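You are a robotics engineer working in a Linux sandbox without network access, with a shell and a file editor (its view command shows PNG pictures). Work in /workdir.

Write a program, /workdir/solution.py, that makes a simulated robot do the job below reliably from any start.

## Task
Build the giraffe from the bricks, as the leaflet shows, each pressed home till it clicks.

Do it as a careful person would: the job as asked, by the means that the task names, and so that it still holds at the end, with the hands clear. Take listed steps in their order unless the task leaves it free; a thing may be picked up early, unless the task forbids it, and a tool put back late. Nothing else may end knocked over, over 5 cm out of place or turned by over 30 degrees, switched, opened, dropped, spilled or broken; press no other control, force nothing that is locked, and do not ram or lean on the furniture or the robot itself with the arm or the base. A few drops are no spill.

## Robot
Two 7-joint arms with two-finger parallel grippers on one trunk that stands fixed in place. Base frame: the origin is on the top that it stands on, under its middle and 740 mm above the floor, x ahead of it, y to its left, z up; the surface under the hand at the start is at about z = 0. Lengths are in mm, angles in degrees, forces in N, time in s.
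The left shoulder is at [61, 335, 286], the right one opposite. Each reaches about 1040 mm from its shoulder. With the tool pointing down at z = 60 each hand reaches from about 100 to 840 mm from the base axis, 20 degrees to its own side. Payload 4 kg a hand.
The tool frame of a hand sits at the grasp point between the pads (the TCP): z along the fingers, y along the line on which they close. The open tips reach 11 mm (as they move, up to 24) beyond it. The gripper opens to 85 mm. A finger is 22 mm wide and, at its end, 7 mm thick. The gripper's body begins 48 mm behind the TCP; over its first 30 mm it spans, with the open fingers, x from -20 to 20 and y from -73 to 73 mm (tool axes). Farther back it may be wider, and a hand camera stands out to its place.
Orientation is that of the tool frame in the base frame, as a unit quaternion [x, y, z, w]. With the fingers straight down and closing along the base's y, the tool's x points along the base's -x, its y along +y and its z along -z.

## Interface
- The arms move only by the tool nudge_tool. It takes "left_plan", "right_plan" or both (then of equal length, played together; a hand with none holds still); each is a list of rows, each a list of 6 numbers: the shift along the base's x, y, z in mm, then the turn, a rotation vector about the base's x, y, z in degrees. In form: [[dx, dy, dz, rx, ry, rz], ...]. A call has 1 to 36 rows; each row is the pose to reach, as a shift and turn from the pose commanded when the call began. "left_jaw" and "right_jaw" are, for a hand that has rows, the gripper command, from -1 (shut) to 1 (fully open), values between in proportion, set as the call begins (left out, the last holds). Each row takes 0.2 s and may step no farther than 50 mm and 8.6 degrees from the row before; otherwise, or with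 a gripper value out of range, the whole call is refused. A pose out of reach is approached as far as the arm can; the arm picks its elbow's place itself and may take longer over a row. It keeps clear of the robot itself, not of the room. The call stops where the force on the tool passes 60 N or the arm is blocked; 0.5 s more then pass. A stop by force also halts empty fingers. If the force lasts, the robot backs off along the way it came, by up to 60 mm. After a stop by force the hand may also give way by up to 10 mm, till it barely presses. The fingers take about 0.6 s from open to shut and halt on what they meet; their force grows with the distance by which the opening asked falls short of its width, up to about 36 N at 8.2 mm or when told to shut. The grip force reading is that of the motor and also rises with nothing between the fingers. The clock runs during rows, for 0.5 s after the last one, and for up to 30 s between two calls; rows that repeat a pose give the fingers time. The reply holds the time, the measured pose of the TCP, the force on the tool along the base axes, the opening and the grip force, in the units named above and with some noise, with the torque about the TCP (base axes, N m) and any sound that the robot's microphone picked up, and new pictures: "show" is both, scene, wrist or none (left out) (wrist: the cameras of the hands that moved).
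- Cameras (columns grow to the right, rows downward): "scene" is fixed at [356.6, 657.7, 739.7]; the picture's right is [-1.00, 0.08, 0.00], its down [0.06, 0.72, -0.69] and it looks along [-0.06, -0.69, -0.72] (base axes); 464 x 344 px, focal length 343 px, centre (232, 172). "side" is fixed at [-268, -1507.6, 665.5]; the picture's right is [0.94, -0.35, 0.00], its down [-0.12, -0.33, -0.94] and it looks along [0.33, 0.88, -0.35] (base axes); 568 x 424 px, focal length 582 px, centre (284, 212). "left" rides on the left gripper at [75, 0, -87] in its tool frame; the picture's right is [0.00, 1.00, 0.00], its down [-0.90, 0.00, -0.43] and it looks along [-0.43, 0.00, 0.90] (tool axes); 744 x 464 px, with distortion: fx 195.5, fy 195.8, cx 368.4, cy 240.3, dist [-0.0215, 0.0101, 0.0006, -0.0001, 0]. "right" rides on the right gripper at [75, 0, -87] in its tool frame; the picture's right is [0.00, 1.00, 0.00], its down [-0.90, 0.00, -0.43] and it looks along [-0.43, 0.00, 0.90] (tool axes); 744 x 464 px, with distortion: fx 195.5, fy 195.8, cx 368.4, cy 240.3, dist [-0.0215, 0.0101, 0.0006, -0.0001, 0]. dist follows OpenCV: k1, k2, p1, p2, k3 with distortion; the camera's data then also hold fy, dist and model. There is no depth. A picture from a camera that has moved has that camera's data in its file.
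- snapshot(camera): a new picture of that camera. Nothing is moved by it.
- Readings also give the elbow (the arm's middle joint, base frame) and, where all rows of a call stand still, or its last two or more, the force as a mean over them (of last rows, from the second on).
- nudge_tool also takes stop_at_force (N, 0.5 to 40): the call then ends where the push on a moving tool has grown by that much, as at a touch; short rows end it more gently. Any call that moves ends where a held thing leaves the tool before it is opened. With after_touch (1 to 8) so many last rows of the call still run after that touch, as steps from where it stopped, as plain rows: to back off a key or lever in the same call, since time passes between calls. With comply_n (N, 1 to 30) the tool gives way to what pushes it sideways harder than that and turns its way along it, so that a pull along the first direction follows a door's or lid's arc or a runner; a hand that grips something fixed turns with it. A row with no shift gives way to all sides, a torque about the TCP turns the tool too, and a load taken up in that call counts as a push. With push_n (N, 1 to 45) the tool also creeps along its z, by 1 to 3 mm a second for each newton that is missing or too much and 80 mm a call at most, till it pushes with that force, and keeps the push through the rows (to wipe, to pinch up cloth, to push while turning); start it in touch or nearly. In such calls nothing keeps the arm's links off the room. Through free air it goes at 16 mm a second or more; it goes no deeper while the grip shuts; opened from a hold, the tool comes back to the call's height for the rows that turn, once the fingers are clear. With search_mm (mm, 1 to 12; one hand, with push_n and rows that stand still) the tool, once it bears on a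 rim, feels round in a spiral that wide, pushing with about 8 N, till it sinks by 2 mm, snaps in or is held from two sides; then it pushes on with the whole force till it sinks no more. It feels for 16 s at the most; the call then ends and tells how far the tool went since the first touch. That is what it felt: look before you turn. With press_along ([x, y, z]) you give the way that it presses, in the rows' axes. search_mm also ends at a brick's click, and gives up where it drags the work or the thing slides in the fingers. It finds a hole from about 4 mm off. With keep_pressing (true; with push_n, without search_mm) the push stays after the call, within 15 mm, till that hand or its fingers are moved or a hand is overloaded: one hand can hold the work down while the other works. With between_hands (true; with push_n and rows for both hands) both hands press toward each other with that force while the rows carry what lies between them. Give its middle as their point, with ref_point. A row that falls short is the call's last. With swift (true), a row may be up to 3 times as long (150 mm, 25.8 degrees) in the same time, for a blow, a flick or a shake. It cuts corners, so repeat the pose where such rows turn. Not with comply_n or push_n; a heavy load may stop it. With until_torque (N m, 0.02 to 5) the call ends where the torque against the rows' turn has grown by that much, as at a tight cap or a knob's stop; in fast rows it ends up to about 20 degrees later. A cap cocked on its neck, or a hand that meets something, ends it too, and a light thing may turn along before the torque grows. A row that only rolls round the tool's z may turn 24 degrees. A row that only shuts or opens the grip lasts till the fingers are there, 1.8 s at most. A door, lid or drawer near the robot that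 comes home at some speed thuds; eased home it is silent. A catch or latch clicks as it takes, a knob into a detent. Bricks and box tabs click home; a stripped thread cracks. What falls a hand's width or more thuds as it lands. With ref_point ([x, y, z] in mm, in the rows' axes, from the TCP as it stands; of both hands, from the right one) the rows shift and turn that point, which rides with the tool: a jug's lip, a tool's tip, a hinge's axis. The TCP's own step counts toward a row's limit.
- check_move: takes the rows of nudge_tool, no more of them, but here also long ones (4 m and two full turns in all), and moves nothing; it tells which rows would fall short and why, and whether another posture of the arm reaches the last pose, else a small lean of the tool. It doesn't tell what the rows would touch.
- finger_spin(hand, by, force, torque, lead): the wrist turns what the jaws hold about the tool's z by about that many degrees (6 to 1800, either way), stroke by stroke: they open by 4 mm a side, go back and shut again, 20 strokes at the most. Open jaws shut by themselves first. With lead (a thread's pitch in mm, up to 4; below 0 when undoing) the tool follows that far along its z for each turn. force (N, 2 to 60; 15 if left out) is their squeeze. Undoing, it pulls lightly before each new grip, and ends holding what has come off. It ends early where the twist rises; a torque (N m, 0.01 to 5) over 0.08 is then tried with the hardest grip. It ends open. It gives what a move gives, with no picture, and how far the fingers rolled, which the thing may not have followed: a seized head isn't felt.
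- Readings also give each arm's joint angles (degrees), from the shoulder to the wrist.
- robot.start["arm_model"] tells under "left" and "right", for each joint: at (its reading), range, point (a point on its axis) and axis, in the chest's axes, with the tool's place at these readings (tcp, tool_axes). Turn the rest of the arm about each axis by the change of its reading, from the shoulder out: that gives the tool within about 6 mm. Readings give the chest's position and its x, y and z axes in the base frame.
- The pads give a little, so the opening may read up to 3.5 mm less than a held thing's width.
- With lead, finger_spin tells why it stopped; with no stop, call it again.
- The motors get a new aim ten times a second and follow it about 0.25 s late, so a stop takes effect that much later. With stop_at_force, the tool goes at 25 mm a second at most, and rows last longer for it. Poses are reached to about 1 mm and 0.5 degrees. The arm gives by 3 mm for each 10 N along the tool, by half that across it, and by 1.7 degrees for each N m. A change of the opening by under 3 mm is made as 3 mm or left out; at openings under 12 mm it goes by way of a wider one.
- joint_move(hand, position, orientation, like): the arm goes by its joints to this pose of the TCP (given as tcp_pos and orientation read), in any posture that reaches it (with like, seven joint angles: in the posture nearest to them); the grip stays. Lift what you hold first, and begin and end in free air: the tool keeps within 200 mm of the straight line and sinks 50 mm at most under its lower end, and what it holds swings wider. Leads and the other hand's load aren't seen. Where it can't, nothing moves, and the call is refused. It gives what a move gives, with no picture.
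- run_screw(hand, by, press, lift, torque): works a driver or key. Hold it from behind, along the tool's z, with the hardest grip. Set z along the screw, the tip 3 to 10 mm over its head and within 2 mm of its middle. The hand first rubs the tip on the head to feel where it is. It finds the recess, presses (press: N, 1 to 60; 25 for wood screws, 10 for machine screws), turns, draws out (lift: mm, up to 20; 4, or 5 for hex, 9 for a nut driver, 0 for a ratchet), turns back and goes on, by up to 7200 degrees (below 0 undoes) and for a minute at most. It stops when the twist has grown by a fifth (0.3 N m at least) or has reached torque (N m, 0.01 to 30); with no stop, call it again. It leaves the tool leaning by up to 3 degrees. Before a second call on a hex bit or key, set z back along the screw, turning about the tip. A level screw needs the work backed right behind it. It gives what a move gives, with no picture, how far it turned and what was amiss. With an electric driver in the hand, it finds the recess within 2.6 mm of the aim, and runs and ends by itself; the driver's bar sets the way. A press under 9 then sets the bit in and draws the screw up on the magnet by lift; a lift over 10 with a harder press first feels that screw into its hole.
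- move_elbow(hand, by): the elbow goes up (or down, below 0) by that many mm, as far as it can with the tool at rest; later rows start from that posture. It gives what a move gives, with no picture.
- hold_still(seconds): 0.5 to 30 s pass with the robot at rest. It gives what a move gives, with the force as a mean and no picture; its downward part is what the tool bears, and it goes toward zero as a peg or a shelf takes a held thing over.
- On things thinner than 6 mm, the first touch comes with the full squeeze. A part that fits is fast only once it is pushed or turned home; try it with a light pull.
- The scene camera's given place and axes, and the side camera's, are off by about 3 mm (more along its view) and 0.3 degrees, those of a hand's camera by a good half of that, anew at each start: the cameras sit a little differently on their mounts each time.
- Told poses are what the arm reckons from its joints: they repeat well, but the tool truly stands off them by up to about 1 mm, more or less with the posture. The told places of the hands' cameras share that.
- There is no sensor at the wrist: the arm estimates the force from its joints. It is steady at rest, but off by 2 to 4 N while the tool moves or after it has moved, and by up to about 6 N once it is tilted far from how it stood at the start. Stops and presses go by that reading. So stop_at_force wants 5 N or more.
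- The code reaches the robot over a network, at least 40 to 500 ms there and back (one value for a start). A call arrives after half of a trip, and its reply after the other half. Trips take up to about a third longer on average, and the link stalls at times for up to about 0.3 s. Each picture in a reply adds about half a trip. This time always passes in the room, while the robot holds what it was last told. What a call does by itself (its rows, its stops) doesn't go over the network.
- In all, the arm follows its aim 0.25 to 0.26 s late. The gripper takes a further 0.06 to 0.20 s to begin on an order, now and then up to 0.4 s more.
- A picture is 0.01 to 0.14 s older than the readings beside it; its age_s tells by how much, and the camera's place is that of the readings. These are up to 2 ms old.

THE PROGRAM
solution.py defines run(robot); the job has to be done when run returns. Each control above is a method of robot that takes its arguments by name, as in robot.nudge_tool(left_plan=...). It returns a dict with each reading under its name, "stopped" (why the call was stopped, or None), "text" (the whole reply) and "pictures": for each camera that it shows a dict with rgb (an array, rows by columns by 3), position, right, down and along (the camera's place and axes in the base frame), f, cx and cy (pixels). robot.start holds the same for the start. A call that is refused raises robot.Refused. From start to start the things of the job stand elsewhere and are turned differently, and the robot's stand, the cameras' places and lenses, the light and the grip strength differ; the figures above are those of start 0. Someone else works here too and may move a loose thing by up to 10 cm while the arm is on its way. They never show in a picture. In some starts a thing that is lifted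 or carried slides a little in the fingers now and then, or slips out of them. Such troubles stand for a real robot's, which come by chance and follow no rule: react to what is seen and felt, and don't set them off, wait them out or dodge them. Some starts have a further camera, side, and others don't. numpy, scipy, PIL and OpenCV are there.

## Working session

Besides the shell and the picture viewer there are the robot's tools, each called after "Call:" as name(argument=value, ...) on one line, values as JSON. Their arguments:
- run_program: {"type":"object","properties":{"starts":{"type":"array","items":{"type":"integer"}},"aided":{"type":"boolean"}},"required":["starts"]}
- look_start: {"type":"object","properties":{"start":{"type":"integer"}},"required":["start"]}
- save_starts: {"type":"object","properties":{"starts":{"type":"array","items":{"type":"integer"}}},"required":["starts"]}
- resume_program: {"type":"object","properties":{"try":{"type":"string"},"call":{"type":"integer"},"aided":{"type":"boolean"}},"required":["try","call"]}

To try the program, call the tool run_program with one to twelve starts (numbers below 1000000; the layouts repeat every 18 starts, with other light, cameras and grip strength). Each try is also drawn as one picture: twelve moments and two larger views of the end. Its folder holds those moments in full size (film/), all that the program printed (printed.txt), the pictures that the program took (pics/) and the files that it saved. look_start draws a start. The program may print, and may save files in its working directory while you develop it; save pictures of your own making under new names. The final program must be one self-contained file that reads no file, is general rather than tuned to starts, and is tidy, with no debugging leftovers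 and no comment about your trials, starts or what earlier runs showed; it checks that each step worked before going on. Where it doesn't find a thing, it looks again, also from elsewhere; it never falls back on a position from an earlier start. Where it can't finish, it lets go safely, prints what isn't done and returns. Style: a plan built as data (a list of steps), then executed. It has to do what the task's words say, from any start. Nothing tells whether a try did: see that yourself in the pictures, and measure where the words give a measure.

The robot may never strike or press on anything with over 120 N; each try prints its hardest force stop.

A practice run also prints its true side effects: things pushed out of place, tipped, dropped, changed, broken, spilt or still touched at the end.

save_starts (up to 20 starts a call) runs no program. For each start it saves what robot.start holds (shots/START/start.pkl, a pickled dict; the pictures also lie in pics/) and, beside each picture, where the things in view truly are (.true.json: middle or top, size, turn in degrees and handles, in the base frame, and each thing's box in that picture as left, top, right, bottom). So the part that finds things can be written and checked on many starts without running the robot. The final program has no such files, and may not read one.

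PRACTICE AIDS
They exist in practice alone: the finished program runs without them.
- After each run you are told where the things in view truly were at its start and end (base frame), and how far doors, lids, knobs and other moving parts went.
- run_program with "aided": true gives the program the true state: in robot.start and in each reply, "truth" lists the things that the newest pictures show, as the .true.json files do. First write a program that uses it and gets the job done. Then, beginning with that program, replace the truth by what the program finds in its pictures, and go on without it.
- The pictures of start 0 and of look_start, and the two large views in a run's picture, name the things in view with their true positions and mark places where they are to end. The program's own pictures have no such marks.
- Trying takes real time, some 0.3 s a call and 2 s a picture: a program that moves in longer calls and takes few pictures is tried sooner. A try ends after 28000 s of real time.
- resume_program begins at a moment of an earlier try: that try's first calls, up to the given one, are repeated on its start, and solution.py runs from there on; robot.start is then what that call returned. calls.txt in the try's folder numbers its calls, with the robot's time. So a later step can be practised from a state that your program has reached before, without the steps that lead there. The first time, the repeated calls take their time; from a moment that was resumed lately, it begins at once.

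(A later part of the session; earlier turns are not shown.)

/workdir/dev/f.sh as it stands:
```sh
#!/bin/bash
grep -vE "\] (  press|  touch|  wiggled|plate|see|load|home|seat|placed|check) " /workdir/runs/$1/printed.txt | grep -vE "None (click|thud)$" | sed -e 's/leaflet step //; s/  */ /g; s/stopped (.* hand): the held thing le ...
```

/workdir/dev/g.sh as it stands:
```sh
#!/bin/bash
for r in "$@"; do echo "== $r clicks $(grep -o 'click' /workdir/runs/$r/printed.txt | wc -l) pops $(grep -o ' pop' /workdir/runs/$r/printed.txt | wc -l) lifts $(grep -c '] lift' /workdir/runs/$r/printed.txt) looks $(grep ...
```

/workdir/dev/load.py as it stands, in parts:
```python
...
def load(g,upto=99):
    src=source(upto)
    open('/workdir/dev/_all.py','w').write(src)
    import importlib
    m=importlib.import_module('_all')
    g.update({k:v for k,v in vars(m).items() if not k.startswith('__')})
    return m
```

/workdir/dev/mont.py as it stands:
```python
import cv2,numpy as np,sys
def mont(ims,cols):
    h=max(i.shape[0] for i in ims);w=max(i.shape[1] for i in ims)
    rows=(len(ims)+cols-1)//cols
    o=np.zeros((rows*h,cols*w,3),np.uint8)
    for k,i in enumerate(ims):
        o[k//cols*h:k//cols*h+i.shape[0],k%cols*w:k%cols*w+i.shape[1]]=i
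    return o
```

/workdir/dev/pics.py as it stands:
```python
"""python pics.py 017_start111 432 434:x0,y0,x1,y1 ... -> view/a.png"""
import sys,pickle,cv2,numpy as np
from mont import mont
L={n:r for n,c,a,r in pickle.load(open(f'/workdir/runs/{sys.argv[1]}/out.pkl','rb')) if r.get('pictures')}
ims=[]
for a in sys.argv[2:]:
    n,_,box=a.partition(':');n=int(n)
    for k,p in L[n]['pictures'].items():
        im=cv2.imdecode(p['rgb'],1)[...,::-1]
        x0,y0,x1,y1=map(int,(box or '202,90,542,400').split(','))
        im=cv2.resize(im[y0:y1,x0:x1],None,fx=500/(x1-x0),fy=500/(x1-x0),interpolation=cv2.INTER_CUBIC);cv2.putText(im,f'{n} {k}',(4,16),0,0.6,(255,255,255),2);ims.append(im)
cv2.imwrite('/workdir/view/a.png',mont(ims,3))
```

Call:
run_program(starts=[47,48,49,50,51,56], aided=true)

```text
start 47: the program ran to its end; ended at 755 s after 403 calls; force stops 0; side effects: none; picture: runs/022_start47/film.png
truly, at the start (base frame, mm): green base plate middle [212.0, 46.0, 5.0], turned -107.0 degrees; brown two-by-two brick middle [360.0, -270.0, 12.0], turned -152.0 degrees; brown two-by-two brick middle [252.0, 258.0, 12.0], turned 75.0 degrees; light green two-by-two brick middle [310.0, 250.0, 12.0], turned 170.0 degrees; yellow two-by-two brick middle [47.0, 176.0, 12.0], turned 88.0 degrees; yellow two-by-two brick middle [360.0, 396.0, 12.0], turned -173.0 degrees; light green two-by-two sloped brick middle [216.0, -171.0, 12.0], turned -134.0 degrees; yellow two-by-six brick middle [543.0, 281.0, 12.0], turned 150.0 degrees; yellow two-by-two sloped brick middle [421.0, -102.0, 12.0], turned 96.0 degrees; orange two-by-two brick middle [288.0, -285.0, 12.0], turned 21.0 degrees; yellow two-by-two brick middle [439.0, 175.0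, 12.0], turned -168.0 degrees; orange two-by-two brick middle [279.0, -372.0, 12.0], turned -5.0 degrees; yellow two-by-two brick middle [435.0, 61.0, 12.0], turned 157.0 degrees; orange two-by-two brick middle [172.0, 298.0, 12.0], turned 2.0 degrees; yellow two-by-four brick middle [371.0, -184.0, 12.0], turned -84.0 degrees; brown two-by-two sloped brick middle [399.0, -11.0, 12.0], turned 151.0 degrees
truly, at the end (base frame, mm): green base plate middle [209.0, 46.0, 5.0], turned -109.0 degrees; brown two-by-two brick middle [209.0, 46.0, 18.0], turned -109.0 degrees; brown two-by-two brick middle [188.0, -15.0, 18.0], turned 71.0 degrees; light green two-by-two brick middle [229.0, 107.0, 18.0], turned 162.0 degrees; yellow two-by-two brick middle [209.0, 46.0, 37.0], turned 71.0 degrees; yellow two-by-two brick middle [209.0, 46.0, 114.0], turned 161.0 degrees; light green two-by-two sloped brick middle [229.0, 107.0, 37.0], turned 71.0 degrees; yellow two-by-six brick middle [199.0, 16.0, 57.0], turned 71.0 degrees; yellow two-by-two sloped brick middle [188.0, -15.0, 76.0], turned -109.0 degrees; orange two-by-two brick middle [199.0, 16.0, 76.0], turned 71.0 degrees; yellow two-by-two brick middle [209.0, 46.0, 76.0], turned 161.0 degrees; orange two-by-two brick middle [209.0, 46.0, 95.0], turned -109.0 degrees; yellow two-by-two brick middle [188.0, -15.0, 37.0], turned 161.0 degrees; orange two-by-two brick middle [209.0, 46.0, 133.0], turned -19.0 degrees; yellow two-by-four brick middle [214.0, 61.0, 153.0], turned -109.0 degrees; brown two-by-two sloped brick middle [209.0, 46.0, 172.0], turned 71.0 degrees

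start 48: the program ran to its end; ended at 950 s after 406 calls; force stops 0; side effects: none; picture: runs/022_start48/film.png
truly, at the start (base frame, mm): green base plate middle [278.0, 17.0, 5.0], turned 91.0 degrees; brown two-by-two brick middle [399.0, 61.0, 12.0], turned 80.0 degrees; brown two-by-two brick middle [487.0, 225.0, 12.0], turned -147.0 degrees; light green two-by-two brick middle [122.0, 262.0, 12.0], turned 132.0 degrees; yellow two-by-two brick middle [209.0, 176.0, 12.0], turned 31.0 degrees; yellow two-by-two brick middle [404.0, 157.0, 12.0], turned 76.0 degrees; light green two-by-two sloped brick middle [330.0, -122.0, 12.0], turned 15.0 degrees; yellow two-by-six brick middle [283.0, 289.0, 12.0], turned 105.0 degrees; yellow two-by-two sloped brick middle [142.0, 32.0, 12.0], turned -170.0 degrees; orange two-by-two brick middle [416.0, -135.0, 12.0], turned 70.0 degrees; yellow two-by-two brick middle [136.0, 410.0, 12.0], turned -114.0 degrees; orange two-by-two brick middle [213.0, -201.0, 12.0], turned -9.0 degrees; yellow two-by-two brick middle [284.0, -255.0, 12.0], turned -83.0 degrees; orange two-by-two brick middle [498.0, 323.0, 12.0], turned 143.0 degrees; yellow two-by-four brick middle [293.0, -390.0, 12.0], turned -45.0 degrees; brown two-by-two sloped brick middle [421.0, 286.0, 12.0], turned -61.0 degrees
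truly, at the end (base frame, mm): green base plate middle [279.0, 18.0, 5.0], turned 92.0 degrees; brown two-by-two brick middle [281.0, -46.0, 18.0], turned 92.0 degrees; brown two-by-two brick middle [279.0, 18.0, 18.0], turned -178.0 degrees; light green two-by-two brick middle [277.0, 82.0, 18.0], turned -178.0 degrees; yellow two-by-two brick middle [281.0, -46.0, 37.0], turned 2.0 degrees; yellow two-by-two brick middle [279.0, 18.0, 37.0], turned 92.0 degrees; light green two-by-two sloped brick middle [277.0, 82.0, 37.0], turned 92.0 degrees; yellow two-by-six brick middle [280.0, -14.0, 57.0], turned 92.0 degrees; yellow two-by-two sloped brick middle [281.0, -46.0, 76.0], turned -88.0 degrees; orange two-by-two brick middle [280.0, -14.0, 76.0], turned 92.0 degrees; yellow two-by-two brick middle [279.0, 18.0, 114.0], turned -178.0 degrees; orange two-by-two brick middle [279.0, 18.0, 95.0], turned 2.0 degrees; yellow two-by-two brick middle [279.0, 18.0, 76.0], turned -88.0 degrees; orange two-by-two brick middle [279.0, 18.0, 133.0], turned 92.0 degrees; yellow two-by-four brick middle [279.0, 34.0, 153.0], turned 92.0 degrees; brown two-by-two sloped brick middle [279.0, 17.0, 172.0], turned 92.0 degrees

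start 49: the program ran to its end; ended at 1078 s after 457 calls; force stops 0; side effects: none; picture: runs/022_start49/film.png
truly, at the start (base frame, mm): green base plate middle [260.0, -24.0, 5.0], turned -174.0 degrees; brown two-by-two brick middle [354.0, 181.0, 12.0], turned -26.0 degrees; brown two-by-two brick middle [472.0, 223.0, 12.0], turned 67.0 degrees; light green two-by-two brick middle [190.0, 119.0, 12.0], turned -93.0 degrees; yellow two-by-two brick middle [218.0, 381.0, 12.0], turned -112.0 degrees; yellow two-by-two brick middle [316.0, 76.0, 12.0], turned 2.0 degrees; light green two-by-two sloped brick middle [363.0, -291.0, 12.0], turned -113.0 degrees; yellow two-by-six brick middle [460.0, 13.0, 12.0], turned -159.0 degrees; yellow two-by-two sloped brick middle [396.0, 257.0, 12.0], turned 125.0 degrees; orange two-by-two brick middle [293.0, -203.0, 12.0], turned -35.0 degrees; yellow two-by-two brick middle [170.0, 212.0, 12.0], turned -92.0 degrees; orange two-by-two brick middle [388.0, -164.0, 12.0], turned -89.0 degrees; yellow two-by-two brick middle [122.0, -164.0, 12.0], turned -78.0 degrees; orange two-by-two brick middle [460.0, 411.0, 12.0], turned -135.0 degrees; yellow two-by-four brick middle [245.0, -351.0, 12.0], turned 121.0 degrees; brown two-by-two sloped brick middle [119.0, 236.0, 12.0], turned -3.0 degrees
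truly, at the end (base frame, mm): green base plate middle [259.0, -27.0, 5.0], turned -170.0 degrees; brown two-by-two brick middle [259.0, -27.0, 18.0], turned -80.0 degrees; brown two-by-two brick middle [196.0, -37.0, 18.0], turned 10.0 degrees; light green two-by-two brick middle [322.0, -16.0, 18.0], turned -80.0 degrees; yellow two-by-two brick middle [259.0, -27.0, 114.0], turned -80.0 degrees; yellow two-by-two brick middle [196.0, -37.0, 37.0], turned 10.0 degrees; light green two-by-two sloped brick middle [322.0, -16.0, 37.0], turned 10.0 degrees; yellow two-by-six brick middle [227.0, -32.0, 57.0], turned -170.0 degrees; yellow two-by-two sloped brick middle [196.0, -37.0, 76.0], turned -170.0 degrees; orange two-by-two brick middle [259.0, -27.0, 95.0], turned 10.0 degrees; yellow two-by-two brick middle [259.0, -27.0, 37.0], turned -80.0 degrees; orange two-by-two brick middle [227.0, -32.0, 76.0], turned -80.0 degrees; yellow two-by-two brick middle [259.0, -27.0, 76.0], turned -80.0 degrees; orange two-by-two brick middle [259.0, -27.0, 133.0], turned -170.0 degrees; yellow two-by-four brick middle [275.0, -24.0, 152.0], turned 10.0 degrees; brown two-by-two sloped brick middle [260.0, -27.0, 172.0], turned 10.0 degrees

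start 50: the program ran to its end; ended at 1066 s after 507 calls; force stops 0; side effects: none; picture: runs/022_start50/film.png
truly, at the start (base frame, mm): green base plate middle [185.0, -30.0, 5.0], turned 166.0 degrees; brown two-by-two brick middle [310.0, -165.0, 12.0], turned -114.0 degrees; brown two-by-two brick middle [395.0, 359.0, 12.0], turned 12.0 degrees; light green two-by-two brick middle [473.0, 281.0, 12.0], turned 29.0 degrees; yellow two-by-two brick middle [299.0, 256.0, 12.0], turned -99.0 degrees; yellow two-by-two brick middle [313.0, 491.0, 12.0], turned -94.0 degrees; light green two-by-two sloped brick middle [294.0, 113.0, 12.0], turned -146.0 degrees; yellow two-by-six brick middle [367.0, 85.0, 12.0], turned -64.0 degrees; yellow two-by-two sloped brick middle [149.0, 530.0, 12.0], turned 11.0 degrees; orange two-by-two brick middle [195.0, 177.0, 12.0], turned 165.0 degrees; yellow two-by-two brick middle [444.0, 446.0, 12.0], turned 121.0 degrees; orange two-by-two brick middle [178.0, -150.0, 12.0], turned -64.0 degrees; yellow two-by-two brick middle [387.0, -117.0, 12.0], turned -106.0 degrees; orange two-by-two brick middle [105.0, 421.0, 12.0], turned 171.0 degrees; yellow two-by-four brick middle [375.0, -26.0, 12.0], turned -19.0 degrees; brown two-by-two sloped brick middle [235.0, 252.0, 12.0], turned -175.0 degrees
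truly, at the end (base frame, mm): green base plate middle [190.0, -31.0, 5.0], turned 166.0 degrees; brown two-by-two brick middle [252.0, -47.0, 18.0], turned -104.0 degrees; brown two-by-two brick middle [190.0, -31.0, 18.0], turned -14.0 degrees; light green two-by-two brick middle [128.0, -15.0, 18.0], turned -14.0 degrees; yellow two-by-two brick middle [190.0, -31.0, 76.0], turned -104.0 degrees; yellow two-by-two brick middle [190.0, -31.0, 114.0], turned -104.0 degrees; light green two-by-two sloped brick middle [128.0, -15.0, 37.0], turned 166.0 degrees; yellow two-by-six brick middle [221.0, -39.0, 57.0], turned -14.0 degrees; yellow two-by-two sloped brick middle [252.0, -47.0, 76.0], turned -14.0 degrees; orange two-by-two brick middle [190.0, -31.0, 95.0], turned 166.0 degrees; yellow two-by-two brick middle [190.0, -31.0, 37.0], turned -14.0 degrees; orange two-by-two brick middle [221.0, -39.0, 76.0], turned -14.0 degrees; yellow two-by-two brick middle [252.0, -47.0, 37.0], turned -104.0 degrees; orange two-by-two brick middle [190.0, -30.0, 133.0], turned 76.0 degrees; yellow two-by-four brick middle [174.0, -26.0, 153.0], turned -14.0 degrees; brown two-by-two sloped brick middle [190.0, -30.0, 172.0], turned 166.0 degrees

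start 51: the program ran to its end; ended at 748 s after 379 calls; force stops 0; side effects: none; picture: runs/022_start51/film.png
truly, at the start (base frame, mm): green base plate middle [216.0, -33.0, 5.0], turned -70.0 degrees; brown two-by-two brick middle [219.0, 183.0, 12.0], turned 88.0 degrees; brown two-by-two brick middle [307.0, 261.0, 12.0], turned 69.0 degrees; light green two-by-two brick middle [490.0, 186.0, 12.0], turned -3.0 degrees; yellow two-by-two brick middle [330.0, -33.0, 12.0], turned -176.0 degrees; yellow two-by-two brick middle [460.0, 104.0, 12.0], turned 120.0 degrees; light green two-by-two sloped brick middle [238.0, -323.0, 12.0], turned -146.0 degrees; yellow two-by-six brick middle [293.0, 157.0, 12.0], turned -112.0 degrees; yellow two-by-two sloped brick middle [342.0, -115.0, 12.0], turned 24.0 degrees; orange two-by-two brick middle [414.0, -124.0, 12.0], turned -178.0 degrees; yellow two-by-two brick middle [412.0, 183.0, 12.0], turned -98.0 degrees; orange two-by-two brick middle [220.0, -238.0, 12.0], turned 15.0 degrees; yellow two-by-two brick middle [439.0, 29.0, 12.0], turned 108.0 degrees; orange two-by-two brick middle [203.0, 275.0, 12.0], turned -47.0 degrees; yellow two-by-four brick middle [290.0, -246.0, 12.0], turned 135.0 degrees; brown two-by-two sloped brick middle [425.0, 267.0, 12.0], turned 177.0 degrees
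truly, at the end (base frame, mm): green base plate middle [212.0, -39.0, 5.0], turned -69.0 degrees; brown two-by-two brick middle [235.0, -99.0, 18.0], turned 111.0 degrees; brown two-by-two brick middle [212.0, -39.0, 18.0], turned 111.0 degrees; light green two-by-two brick middle [189.0, 21.0, 18.0], turned 21.0 degrees; yellow two-by-two brick middle [212.0, -39.0, 37.0], turned -159.0 degrees; yellow two-by-two brick middle [212.0, -39.0, 76.0], turned 111.0 degrees; light green two-by-two sloped brick middle [189.0, 21.0, 37.0], turned 111.0 degrees; yellow two-by-six brick middle [223.0, -69.0, 57.0], turned -69.0 degrees; yellow two-by-two sloped brick middle [235.0, -99.0, 76.0], turned -69.0 degrees; orange two-by-two brick middle [223.0, -69.0, 76.0], turned -159.0 degrees; yellow two-by-two brick middle [212.0, -39.0, 114.0], turned -159.0 degrees; orange two-by-two brick middle [212.0, -39.0, 95.0], turned 21.0 degrees; yellow two-by-two brick middle [235.0, -99.0, 37.0], turned 111.0 degrees; orange two-by-two brick middle [212.0, -39.0, 133.0], turned -69.0 degrees; yellow two-by-four brick middle [206.0, -25.0, 153.0], turned 111.0 degrees; brown two-by-two sloped brick middle [212.0, -40.0, 172.0], turned 111.0 degrees

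start 56: the program ran to its end; ended at 829 s after 420 calls; force stops 0; side effects: none; picture: runs/022_start56/film.png
truly, at the start (base frame, mm): green base plate middle [229.0, -5.0, 5.0], turned 81.0 degrees; brown two-by-two brick middle [337.0, 104.0, 12.0], turned -117.0 degrees; brown two-by-two brick middle [322.0, 397.0, 12.0], turned 6.0 degrees; light green two-by-two brick middle [239.0, 240.0, 12.0], turned 3.0 degrees; yellow two-by-two brick middle [273.0, -165.0, 12.0], turned 40.0 degrees; yellow two-by-two brick middle [401.0, 47.0, 12.0], turned -4.0 degrees; light green two-by-two sloped brick middle [344.0, -125.0, 12.0], turned 57.0 degrees; yellow two-by-six brick middle [106.0, 177.0, 12.0], turned -162.0 degrees; yellow two-by-two sloped brick middle [148.0, -166.0, 12.0], turned -88.0 degrees; orange two-by-two brick middle [120.0, -228.0, 12.0], turned 89.0 degrees; yellow two-by-two brick middle [213.0, 368.0, 12.0], turned -147.0 degrees; orange two-by-two brick middle [404.0, -164.0, 12.0], turned -99.0 degrees; yellow two-by-two brick middle [214.0, -271.0, 12.0], turned -98.0 degrees; orange two-by-two brick middle [84.0, 60.0, 12.0], turned 11.0 degrees; yellow two-by-four brick middle [298.0, -247.0, 12.0], turned -56.0 degrees; brown two-by-two sloped brick middle [278.0, 135.0, 12.0], turned -116.0 degrees
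truly, at the end (base frame, mm): green base plate middle [231.0, -1.0, 5.0], turned 80.0 degrees; brown two-by-two brick middle [220.0, -65.0, 18.0], turned 170.0 degrees; brown two-by-two brick middle [231.0, -2.0, 18.0], turned -10.0 degrees; light green two-by-two brick middle [241.0, 62.0, 18.0], turned -10.0 degrees; yellow two-by-two brick middle [231.0, -2.0, 37.0], turned 80.0 degrees; yellow two-by-two brick middle [220.0, -65.0, 37.0], turned -10.0 degrees; light green two-by-two sloped brick middle [241.0, 62.0, 37.0], turned 80.0 degrees; yellow two-by-six brick middle [225.0, -33.0, 57.0], turned 80.0 degrees; yellow two-by-two sloped brick middle [220.0, -65.0, 76.0], turned -100.0 degrees; orange two-by-two brick middle [231.0, -2.0, 95.0], turned 80.0 degrees; yellow two-by-two brick middle [231.0, -2.0, 114.0], turned -100.0 degrees; orange two-by-two brick middle [225.0, -33.0, 76.0], turned -100.0 degrees; yellow two-by-two brick middle [231.0, -2.0, 76.0], turned -100.0 degrees; orange two-by-two brick middle [231.0, -2.0, 133.0], turned -10.0 degrees; yellow two-by-four brick middle [234.0, 14.0, 153.0], turned -100.0 degrees; brown two-by-two sloped brick middle [231.0, -2.0, 172.0], turned 80.0 degrees
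```

```bash
cd /workdir; dev/g.sh 022_start{47,48,49,50,51,56}
```

```text
== 022_start47 clicks 15 pops 0 lifts 4 looks 5
2, brown 2x2 brick: the fingers did not close on the brick as meant
The giraffe is built.
== 022_start48 clicks 15 pops 0 lifts 2 looks 1
[44 101] transfer 2, lime 2x2 brick right [121.14 260.2 -0.11] tool z [-0.23 0.25 -0.94] to [420. 20. 0.] [-0.34 0. -0.94]
[281 626] transfer 7, yellow 2x2 brick right [134.95 408.13 -0.02] tool z [-0.45 0.21 -0.87] to [420. 20. 0.] [ 0. 0.5 -0.87]
The giraffe is built.
== 022_start49 clicks 16 pops 1 lifts 1 looks 13
[90 204] !! nudge_tool None pop
[156 336] lift 7.63
5, yellow sloped brick: the fingers did not close on the brick as meant
[221 479] transfer 5, yellow sloped brick left [339.03 256.56 15.8 ] tool z [ 0. 0. -1.] to [260. 122.12 15.9 ] [-0.87 0. -0.5 ]
[236 531] transfer 5, yellow sloped brick right [267.48 121.64 15.93] tool z [-0.01 -0.5 -0.87] to [263.48 136.52 0. ] [-0.5 0.5 -0.71]
[242 546] transfer 5, yellow sloped brick left [266.55 121.14 15.87] tool z [-0. -0. -1.] to [263.48 143.48 0. ] [-0.61 -0.61 -0.5 ]
[387 891] transfer 9, yellow 2x4 brick left [692.33 580.41 15.83] tool z [ 0.04 0.17 -0.98] to [245.35 125.35 15.9 ] [-0.12 0.12 -0.98]
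10, brown sloped brick: the right hand fell short
The giraffe is built.
== 022_start50 clicks 15 pops 0 lifts 6 looks 11
2, brown 2x2 brick: no arm can get at the brick
3, lime sloped brick: the plate is not where it was
3, lime sloped brick: the plate is not where it was
3, lime sloped brick: the plate is not where it was
[410 852] transfer 8, orange 2x2 brick left [102.88 419.82 0.05] tool z [-0.11 -0.63 -0.77] to [ 140. -180. 0.] [-0.64 0. -0.77]
The giraffe is built.
== 022_start51 clicks 15 pops 0 lifts 1 looks 2
[294 571] !! nudge_tool stopped in row 3 (right hand): the held thing left the tool; the commanded pose is now the measured one None
8, orange 2x2 brick: stopped in row 3 (right hand): the held thing left the tool; the commanded pose is now the measured one
The giraffe is built.
== 022_start56 clicks 15 pops 0 lifts 2 looks 5
2, brown 2x2 brick: the seat is not bare
3, yellow 2x2 brick: the seat is not bare
[407 795] lift -1.58
The giraffe is built.
```

View /workdir/runs/022_start49/film.png

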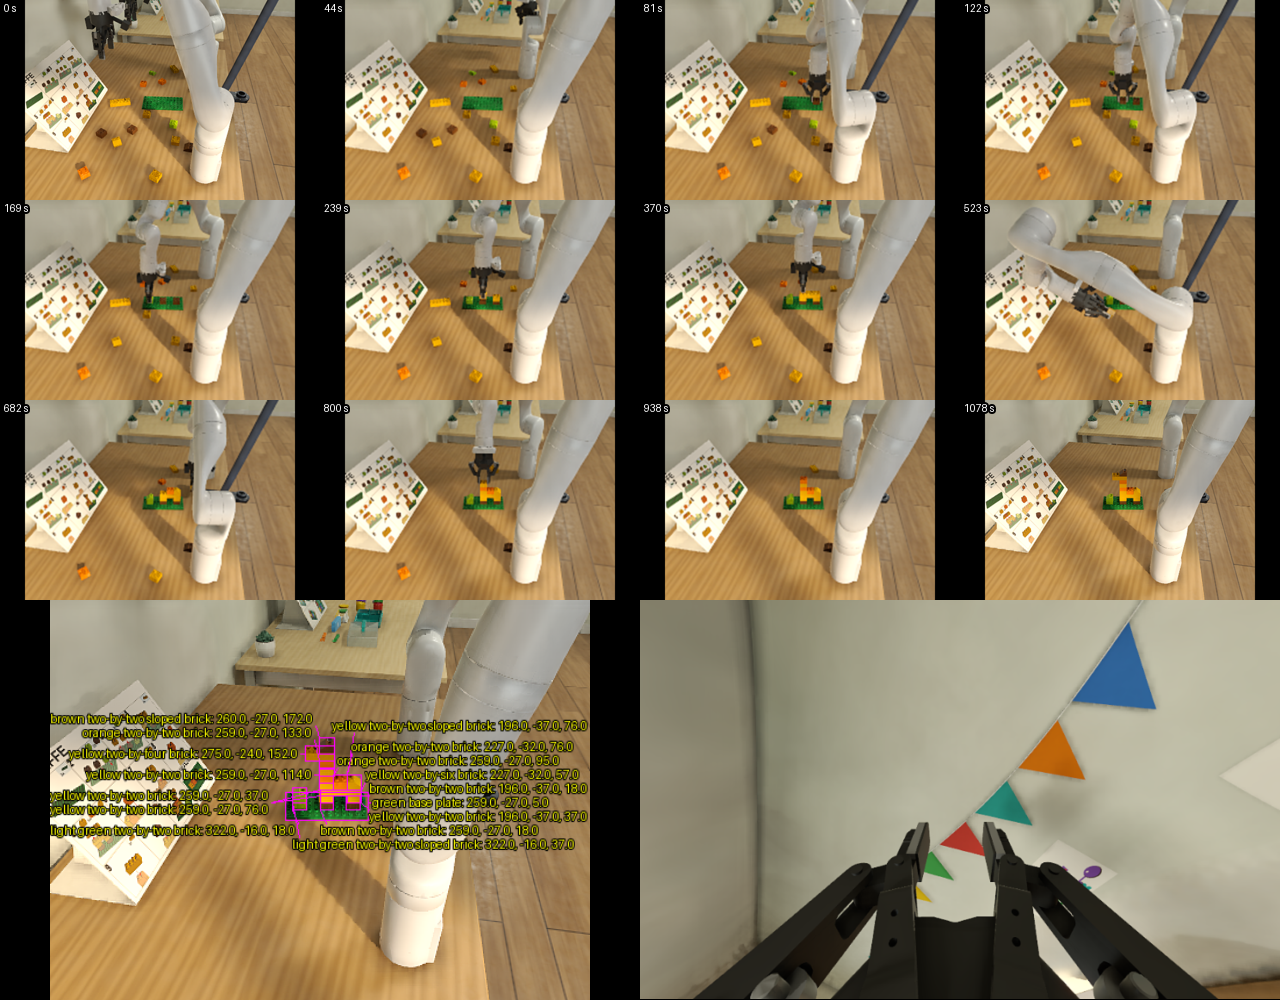

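```bash
cd /workdir; cat > dev/h.sh <<'E'
#!/bin/bash
awk -F'[][ ]' -v a=$2 -v b=$3 '{if ($0 ~ /^\[/) n=$2+0} n>=a && n<=b' /workdir/runs/$1/printed.txt | grep -vE "\]   (press|touch|wiggled)|\] check" | sed -e 's/leaflet step //; s/  */ /g' | cut -c1-${4:-140}
E
chmod +x dev/h.sh; dev/h.sh 022_start49 200 250; echo; dev/h.sh 022_start49 375 440
```

```text
[204 431] look_at [258.18 -27.53 96.8 ] 210 right
[206 435] plate [257.5 -26.94 1.15] [-0.38 -0.06 8.79] 96.62 0.43 [0.43 0.41 0.39 0.41]
[206 435] see yellow sloped brick [343.84 262.79 0.02] -147.78 [ 0. -0. 1.] 0.29 431.64
[206 435] see yellow 2x4 brick [ 244.95 -353.81 -0.14] 120.39 [-0. -0. 1.] 0.31 456.32
[208 442] plate [258.13 -27.48 -1.05] [-0.11 0.07 8.72] 69.31 0.48 [0.48 0.45 0.45 0.46]
[208 442] see yellow sloped brick [359.75 267.11 -0.1 ] 19.73 [-0. -0. 1.] 0.36 416.71
[208 442] look_at [380. 380. 12.] 250 left
[213 457] see yellow 2x4 brick [366.67 271.15 31.99] 12.97 [ 1. -0. 0.] 0.34 242.48
[213 457] look_at [100. 140. 12.] 250 left
[215 464] see yellow sloped brick [353.95 260.64 0.09] -165.58 [ 0. -0. 1.] 0.34 401.91
[215 464] look_at [180. 540. 12.] 250 left
[218 472] transfer 5, yellow sloped brick left [353.95 260.64 0.09] tool z [ 0. 0. -1.] to None [ 0. 0. -1.]
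[221 479] see yellow sloped brick [339.03 256.56 15.8 ] 106.71 [-0. 1. 0.] 0.69 168.57
[221 479] transfer 5, yellow sloped brick left [339.03 256.56 15.8 ] tool z [ 0. 0. -1.] to [260. 122.12 15.9 ] [-0.87 0. -0.5 ]
[224 497] see yellow sloped brick [339.35 257.26 15.88] 106.42 [0. 1. 0.] 0.66 174.93
[231 523] plate [259.49 -26.01 -0.12] [0.22 0.05 8.45] 50.12 0.54 [0.54]
[231 523] load [ 6.6 -11.84 18.46] 0.71 free [-0.33 0.03 -0.77] [-0.04 0.26 0.04] 0.72 1.02
[236 531] plate [259.41 -26. -0.18] [0.23 0.06 8.45] 49.31 0.54 [0.54]
[236 531] see yellow sloped brick [267.48 121.64 15.93] -91.58 [1. 0. 0.] 0.66 182.85
[236 531] transfer 5, yellow sloped brick right [267.48 121.64 15.93] tool z [-0.01 -0.5 -0.87] to [263.48 136.52 0. ] [-0.5 0.5 -0.71]
[242 546] see yellow sloped brick [266.55 121.14 15.87] -90.66 [ 1. -0. 0.] 0.52 inf
[242 546] transfer 5, yellow sloped brick left [266.55 121.14 15.87] tool z [-0. -0. -1.] to [263.48 143.48 0. ] [-0.61 -0.61 -0.5 ]
[248 571] see yellow sloped brick [267.12 121.89 15.79] -90.39 [ 1. -0. 0.] 0.49 179.82

[379 870] plate [254.47 -29.23 0.54] [-0.21 -0.06 9.32] 81.12 0.40 [0.4 0.37 0.34 0.37]
[379 870] look_at [540. 220. 12.] 280 left
[384 882] plate [256.45 -28.68 1.99] [0.26 0.1 9.43] 69.04 0.49 [0.49 0.46 0.47 0.47]
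[384 882] look_at [700. 580. 12.] 280 left
[387 891] see yellow 2x4 brick [692.33 580.41 15.83] 78.12 [0. 1. 0.] 0.57 283.10
[387 891] transfer 9, yellow 2x4 brick left [692.33 580.41 15.83] tool z [ 0.04 0.17 -0.98] to [245.35 125.35 15.9 ] [-0.12 0.12 -0.98]
[391 907] see yellow 2x4 brick [701.57 597.64 37. ] -75.95 [ 0.94 -0.32 -0.11] 0.23 165.92
[391 907] look_at [ 60. 620. 12.] 280 left
[394 917] look_at [ 300. -460. 12.] 280 right
[399 931] see yellow 2x4 brick [ 242.52 -350.54 -0.13] 120.82 [0. 0. 1.] 0.59 304.81
[399 931] transfer 9, yellow 2x4 brick left [ 242.52 -350.54 -0.13] tool z [-0. 0. -1.] to None [ 0. 0. -1.]
[405 946] see yellow 2x4 brick [ 244.9 -350.23 0.05] 121.14 [-0. 0. 1.] 0.63 196.25
[411 962] plate [257.16 -27.48 1.79] [0.06 0.13 9.35] 79.38 0.47 [0.47 0.44 0.43 0.44]
[411 962] load [-16.77 -0.14 31.22] 0.62 free [ 0.39 0.09 -0.38] [ 0.21 -0.27 0.05] 0.62 1.00
[411 962] home [ 0.28 -0.99 40.88] [-0.1 0.12 0.16] tips [7.77 7.77] -0.05 dz -1.39 0.00
[411 962] seat 52 0.60
[414 968] plate [257.23 -27.56 -0.75] [0.1 0.11 9.3 ] 75.36 0.50 [0.5]
[414 968] load [-16.82 -0.32 30.98] 0.65 free [ 0.37 0.09 -0.38] [ 0.19 -0.23 0.04] 0.65 1.00
[414 968] home [ 0.6 0.11 13.16] [-0.1 0.12 0.21] tips [7.53 7.53] -0.05 dz -1.15 -0.75
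[418 981] !! nudge_tool None click
[422 986] plate [258.64 -26.44 -0.27] [0.27 0.14 9.56] 86.35 0.49 [0.49]
[422 986] placed [ 0.17 -0.03 -0.26] 0.66 yellow
[422 986] transfer 10, brown sloped brick right [118.95 234.7 -0.13] tool z [-0. 0. -1.] to None [-0. -0. -1.]
[428 1008] see brown sloped brick [120.52 235.44 -0.13] -1.47 [-0. 0. 1.] 0.54 187.38
10, brown sloped brick: the right hand fell short
[430 1011] look_at [258.64 -26.44 173.6 ] 210 right
[432 1014] plate [259.08 -27.82 -0.3 ] [0.34 0.07 9.71] 87.13 0.47 [0.47 0.44 0.43 0.44]
[434 1020] plate [258.28 -28.45 -0.75] [0.19 0.06 9.84] 80.93 0.42 [0.42 0.39 0.39 0.38]
[434 1020] see brown sloped brick [118.72 232.52 -0.01] -1.58 [ 0. -0. 1.] 0.42 inf
[434 1020] transfer 10, brown sloped brick right [118.72 232.52 -0.01] tool z [-0.28 0.01 -0.96] to None [-0.27 -0.05 -0.96]
[437 1029] see brown sloped brick [118.99 235.83 -0.14] -2.52 [-0. -0. 1.] 0.64 186.28
```

```bash
cd /workdir; dev/h.sh 022_start49 190 204; dev/h.sh 022_start49 250 270; head -3 runs/022_start49/printed.txt; cd dev; python - <<'E'
import pickle,numpy as np
np.set_printoptions(suppress=True,precision=1,linewidth=200)
L=pickle.load(open('../runs/022_start49/out.pkl','rb'))
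for n,c,a,r in L:
    if 194<n<=204 or 428<=n<=429:
        s=[s for s in('left','right') if s+'_plan' in a or a.get('hand')==s or a.get('camera')==s][0]
        print(n,c,s,r.get(s+'_tcp_pos'),r.get(s+'_grip_width'),r.get(s+'_wrist_force'),[(t['centre'],t['yaw'],t['tilt']) for t in r.get('truth',[]) if t['name']=='yellow two-by-two sloped brick'],[v for k,v in r.items() if 'out of' in k])
E
OMP_NUM_THREADS=1 python pics.py 022_start49 198 221 213:0,0,744,464 387:0,0,744,464 391:0,0,744,464 242
```

```text
[192 407] !! nudge_tool None click
[196 411] plate [258.18 -27.53 -0.43] [-0.33 -0.03 8.71] 78.52 0.45 [0.45 0.41 0.42 0.27]
[196 411] placed [-0.19 -0.04 1.33] 0.58 orange
[196 411] transfer 5, yellow sloped brick right [394.38 258.08 -0.06] tool z [ 0. -0. -1.] to None [ 0. 0. -1.]
[199 420] see orange 2x2 brick [458.74 412.11 -0.07] 45.43 [ 0. -0. 1.] 0.77 223.88
[199 420] see yellow sloped brick [394.38 256.82 0.01] 125.11 [-0. -0. 1.] 0.72 189.50
5, yellow sloped brick: the fingers did not close on the brick as meant
[204 431] look_at [258.18 -27.53 96.8 ] 210 right
[257 598] plate [258.86 -25.95 0.33] [0.3 0.16 8.48] 59.92 0.41 [0.41 0.38 0.36 0.38]
[257 598] load [-10.36 -0.78 15.26] 0.66 free [ 0.36 -0.1 0.27] [-0.08 -1.9 -0.22] 0.67 1.02
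[262 608] plate [258.93 -25.62 0.32] [0.18 0.19 8.45] 60.75 0.41 [0.41 0.38 0.31 0.38]
[262 608] see yellow sloped brick [269.62 148.78 -0.13] 44.28 [-0. -0. 1.] 0.64 196.47
[262 608] transfer 5, yellow sloped brick right [269.62 148.78 -0.13] tool z [-0. -0. -1.] to None [ 0. 0. -1.]
[268 625] see yellow sloped brick [269.61 148.4 -0.04] 45.11 [-0. -0. 1.] 0.60 188.38
[0 0] edge 218 98.13
[0 0] plate [260.73 -22.95   1.01] [0.57 0.95 6.49] 80.93 0.37 [0.37 0.37 0.2  0.37 0.27 0.18 0.32 0.18]
[0 0] see brown 2x2 brick [353.99 181.81   0.03] 63.96 [ 0. -0.  1.] 0.40 411.77
195 nudge_tool right [226.5, -30.8, 135.8] 41.5 [-0.7, -0.7, -0.3] [([396.0, 257.0, 12.0], 125.0, 0)] []
196 snapshot right None None None [([396.0, 257.0, 12.0], 125.0, 0)] []
197 joint_move right [394.5, 258.2, 84.6] 41.5 [-2.2, -0.2, 1.5] [([396.0, 257.0, 12.0], 125.0, 0)] []
198 nudge_tool right [394.3, 258.1, 84.9] 45.5 [-1.4, 0.0, 0.9] [([396.0, 257.0, 12.0], 125.0, 0)] []
199 snapshot right None None None [([396.0, 257.0, 12.0], 125.0, 0)] []
200 nudge_tool right [394.4, 256.8, 62.7] 45.5 [-0.8, 0.5, -0.7] [([346.0, 250.0, 12.0], 128.0, 0)] []
201 nudge_tool right [395.5, 258.0, 34.1] 46.7 [1.6, -0.8, 4.3] [([352.0, 255.0, 18.0], 128.0, 32)] []
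202 nudge_tool right [394.4, 256.5, 29.8] 0.0 [0.4, -1.6, -0.7] [([358.0, 262.0, 16.0], 119.0, 90)] []
203 nudge_tool right [394.4, 256.5, 29.8] 46.4 [0.5, -1.5, -0.7] [([352.0, 260.0, 16.0], 108.0, 90)] []
204 nudge_tool right [394.3, 256.5, 85.2] 46.4 [-0.6, -1.2, 0.3] [([351.0, 260.0, 16.0], 107.0, 90)] []
428 snapshot right None None None [([195.0, -38.0, 76.0], -170.0, 0)] []
429 nudge_tool right [119.8, 235.3, 73.1] 45.5 [-0.3, 0.0, 0.8] [([195.0, -38.0, 76.0], -170.0, 0)] ["row 2 (row 2: the arm would meet the robot's body; short by 11.0 mm and 1.0 degrees)"]Traceback (most recent call last):
  File "/workdir/dev/pics.py", line 8, in <module>
    for k,p in L[n]['pictures'].items():
               ~^^^
KeyError: 198
```

```bash
cd /workdir/dev; OMP_NUM_THREADS=1 python pics.py 022_start49 199 221 213:0,0,744,464 387:0,0,744,464 391:0,0,744,464 242; cat ../parts/35_leaflet.py; cd ..; dev/h.sh 022_start47 0 40 | grep -vE "see (yel|ora|lime)"
```

```text
# ---------------------------------------------------------------------------------------------
# The leaflet's stand and the walls, which the arms have to keep off
# ---------------------------------------------------------------------------------------------

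SHEET_WIDTH, SHEET_HEIGHT, SHEET_SLANT = 420.0, 297.0, 60.0


def on_sheet(sideways, upward):
    """Points of the sheet in the stand's frame (middle of the lower edge, x into the stand)."""
    side, up = np.array(list(itertools.product(sideways, upward)), float).T
    return np.c_[up * np.cos(np.radians(SHEET_SLANT)), side, up * np.sin(np.radians(SHEET_SLANT))]


def find_leaflet(views):
    """The stand's pose: white sheet, wood before and beside it, green plan in its last panel."""
    marks = [(on_sheet(np.linspace(-203, 203, 8), (8, 70, 130, 210, 285)), {'paper': 1, 'wood': -1}),
             (on_sheet(np.linspace(-200, 200, 9), (0,)) - [12, 0, 0], {'paper': -2, 'wood': 1}),
             (on_sheet((-222, 222), (15, 50, 90, 140)), {'paper': -0.7, 'wood': 1}),
             (on_sheet((-175, -150, -125), (30, 60)), {'green': 2})]
    layers = [(view, points, sum(weight * view.colours[name] for name, weight in weights.items()))
              for view in views for points, weights in marks]

    def score(params):
        return sum(sample(image, view.project(spread_flat(points, params))).sum(1)
                   for view, points, image in layers)

    guesses = []
    for yaw in range(-125, 126, 10):
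        grid = np.array(list(itertools.product(range(150, 1001, 25), range(-650, 651, 25), [yaw])))
        scores = score(grid)
        guesses += [(scores[i], grid[i]) for i in scores.argsort()[-2:]]
    guesses.sort(key=lambda guess: -guess[0])
    stages = [((10, 10, 3), (3, 3, 3)), ((3, 3, 1), (3, 3, 3))]
    (x, y, yaw), best = max((search(score, guess, stages) for _, guess in guesses[:8]),
                            key=lambda found: found[1])
    return Pose.flat(x, y, 0, yaw) if best > 30 else None


def find_back_edge(views, stand):
    """The table's edge behind the stand, with x into the wall: wood before it, none beyond."""
    square = Pose.flat(*stand.p, 90 * round(stand.yaw / 90))
    sideways = [side * far for side in (-1, 1) for far in range(230, 601, 20)]

    def wood(*depths):
        points = square.apply(list(itertools.product(depths, sideways, [0])))
        return sum(sample(view.colours['wood'], view.project(points)).sum() for view in views)

    best, depth = max((wood(x - 22, x - 8) - wood(x + 8, x + 22), x) for x in range(164, 360, 6))
    note('edge', depth, best)  #DEV
    return square @ Pose.flat(depth if best > 15 else 190, 0)


def leaflet_obstacles(stand):
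    """The sheet and its prop."""
    sheet = Pose(on_sheet([0], [SHEET_HEIGHT / 2])[0], turn('y', -SHEET_SLANT))
    return [Box(stand @ sheet, np.array([SHEET_HEIGHT / 2 + 8, SHEET_WIDTH / 2 + 8, 7])),
            Box(stand @ Pose.flat(140, 0, 50), np.array([75, SHEET_WIDTH / 2 + 8, 60]))]


def room_obstacles(edge):
    """The wall, all that is beyond the table's ends, and its back corners, where other things stand."""
    return [Box(edge @ Pose.flat(x, y), np.array(half)) for x, y, half in
            [(500, 0, (500, 2000, 2000)), (0, 1280, (2000, 500, 2000)), (0, -1280, (2000, 500, 2000)),
             (0, 760, (170, 290, 100)), (0, -760, (170, 290, 100))]]


[0 0] edge 272 78.00
[0 0] plate hidden 24.92 0 None
[0 0] see brown sloped brick [253.39 257.98 -0.11] 164.42 [0. 0. 1.] 0.63 inf
[0 0] see brown sloped brick [399.52 -11.5 -0.07] 151.43 [-0. 0. 1.] 0.64 441.80
[0 0] plate hidden 0.00 0 None
[0 0] see brown 2x2 brick [ 294.34 -283.46 0. ] 0.00 [0. 0. 1.] 0.00 inf
[0 0] see brown 2x2 brick [ 360.01 -268.69 -0.03] 28.59 [-0. 0. 1.] 0.62 347.65
[0 0] look_at [180. -20. 12.] 300 right
[4 14] plate [213.19 47.56 -0.94] [-0.16 -0.15 72.44] 110.00 0.50 [0.5 0.5 0.39 0.3 0.4 0.33]
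[4 14] see brown 2x2 brick [253.67 260.71 -0.13] 73.89 [ 0. -0. 1.] 0.62 429.09
[4 14] look_at [ 140. -500. 12.] 300 right
[7 25] look_at [140. 500. 12.] 300 left
[12 36] transfer 2, brown 2x2 brick right [253.67 260.71 -0.13] tool z [ 0. -0. -1.] to None [ 0. -0. -1.]
[18 48] see brown 2x2 brick [253.53 259.5 -0.03] 75.25 [-0. 0. 1.] 0.72 188.20
[24 59] plate [212.65 47.41 0.26] [-0.1 -0.09 72.56] 86.13 0.79 [0.79]
[24 59] load [ 0.41 1.4 30.55] 0.70 free [ 0.3 0.05 -0.22] [ 0. -0.48 0.19] 0.71 1.01
[24 59] home [ 0.03 -1.38 41.16] [0.08 0.24 0.06] tips [7.1 7.1] -0.09 dz -0.73 0.00
[24 59] seat 48 0.75
[27 62] plate [212.66 47.47 -0.13] [-0.15 -0.14 72.53] 82.66 0.84 [0.84]
[27 62] load [ 0.8 1.24 30.57] 0.70 free [ 0.27 0.06 -0.12] [ 0.05 -0.53 0.16] 0.70 1.00
[27 62] home [-0.06 -0.13 11.98] [0.08 0.24 0.1 ] tips [7.12 7.12] -0.08 dz -0.75 -0.13
[31 72] !! nudge_tool None click
[35 76] plate [212.04 47.35 -0.22] [-0.07 -0.09 72.76] 95.02 0.77 [0.77]
[35 76] placed [ 0.03 -0.31 -0.26] 0.74 brown
[35 76] transfer 2, brown 2x2 brick right [ 360.01 -268.69 -0.03] tool z [ 0. -0. -1.] to None [ 0. -0. -1.]
[38 81] see brown 2x2 brick [ 361.25 -269.91 -0. ] 28.64 [-0. 0. 1.] 0.74 189.05
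2, brown 2x2 brick: the fingers did not close on the brick as meant
```

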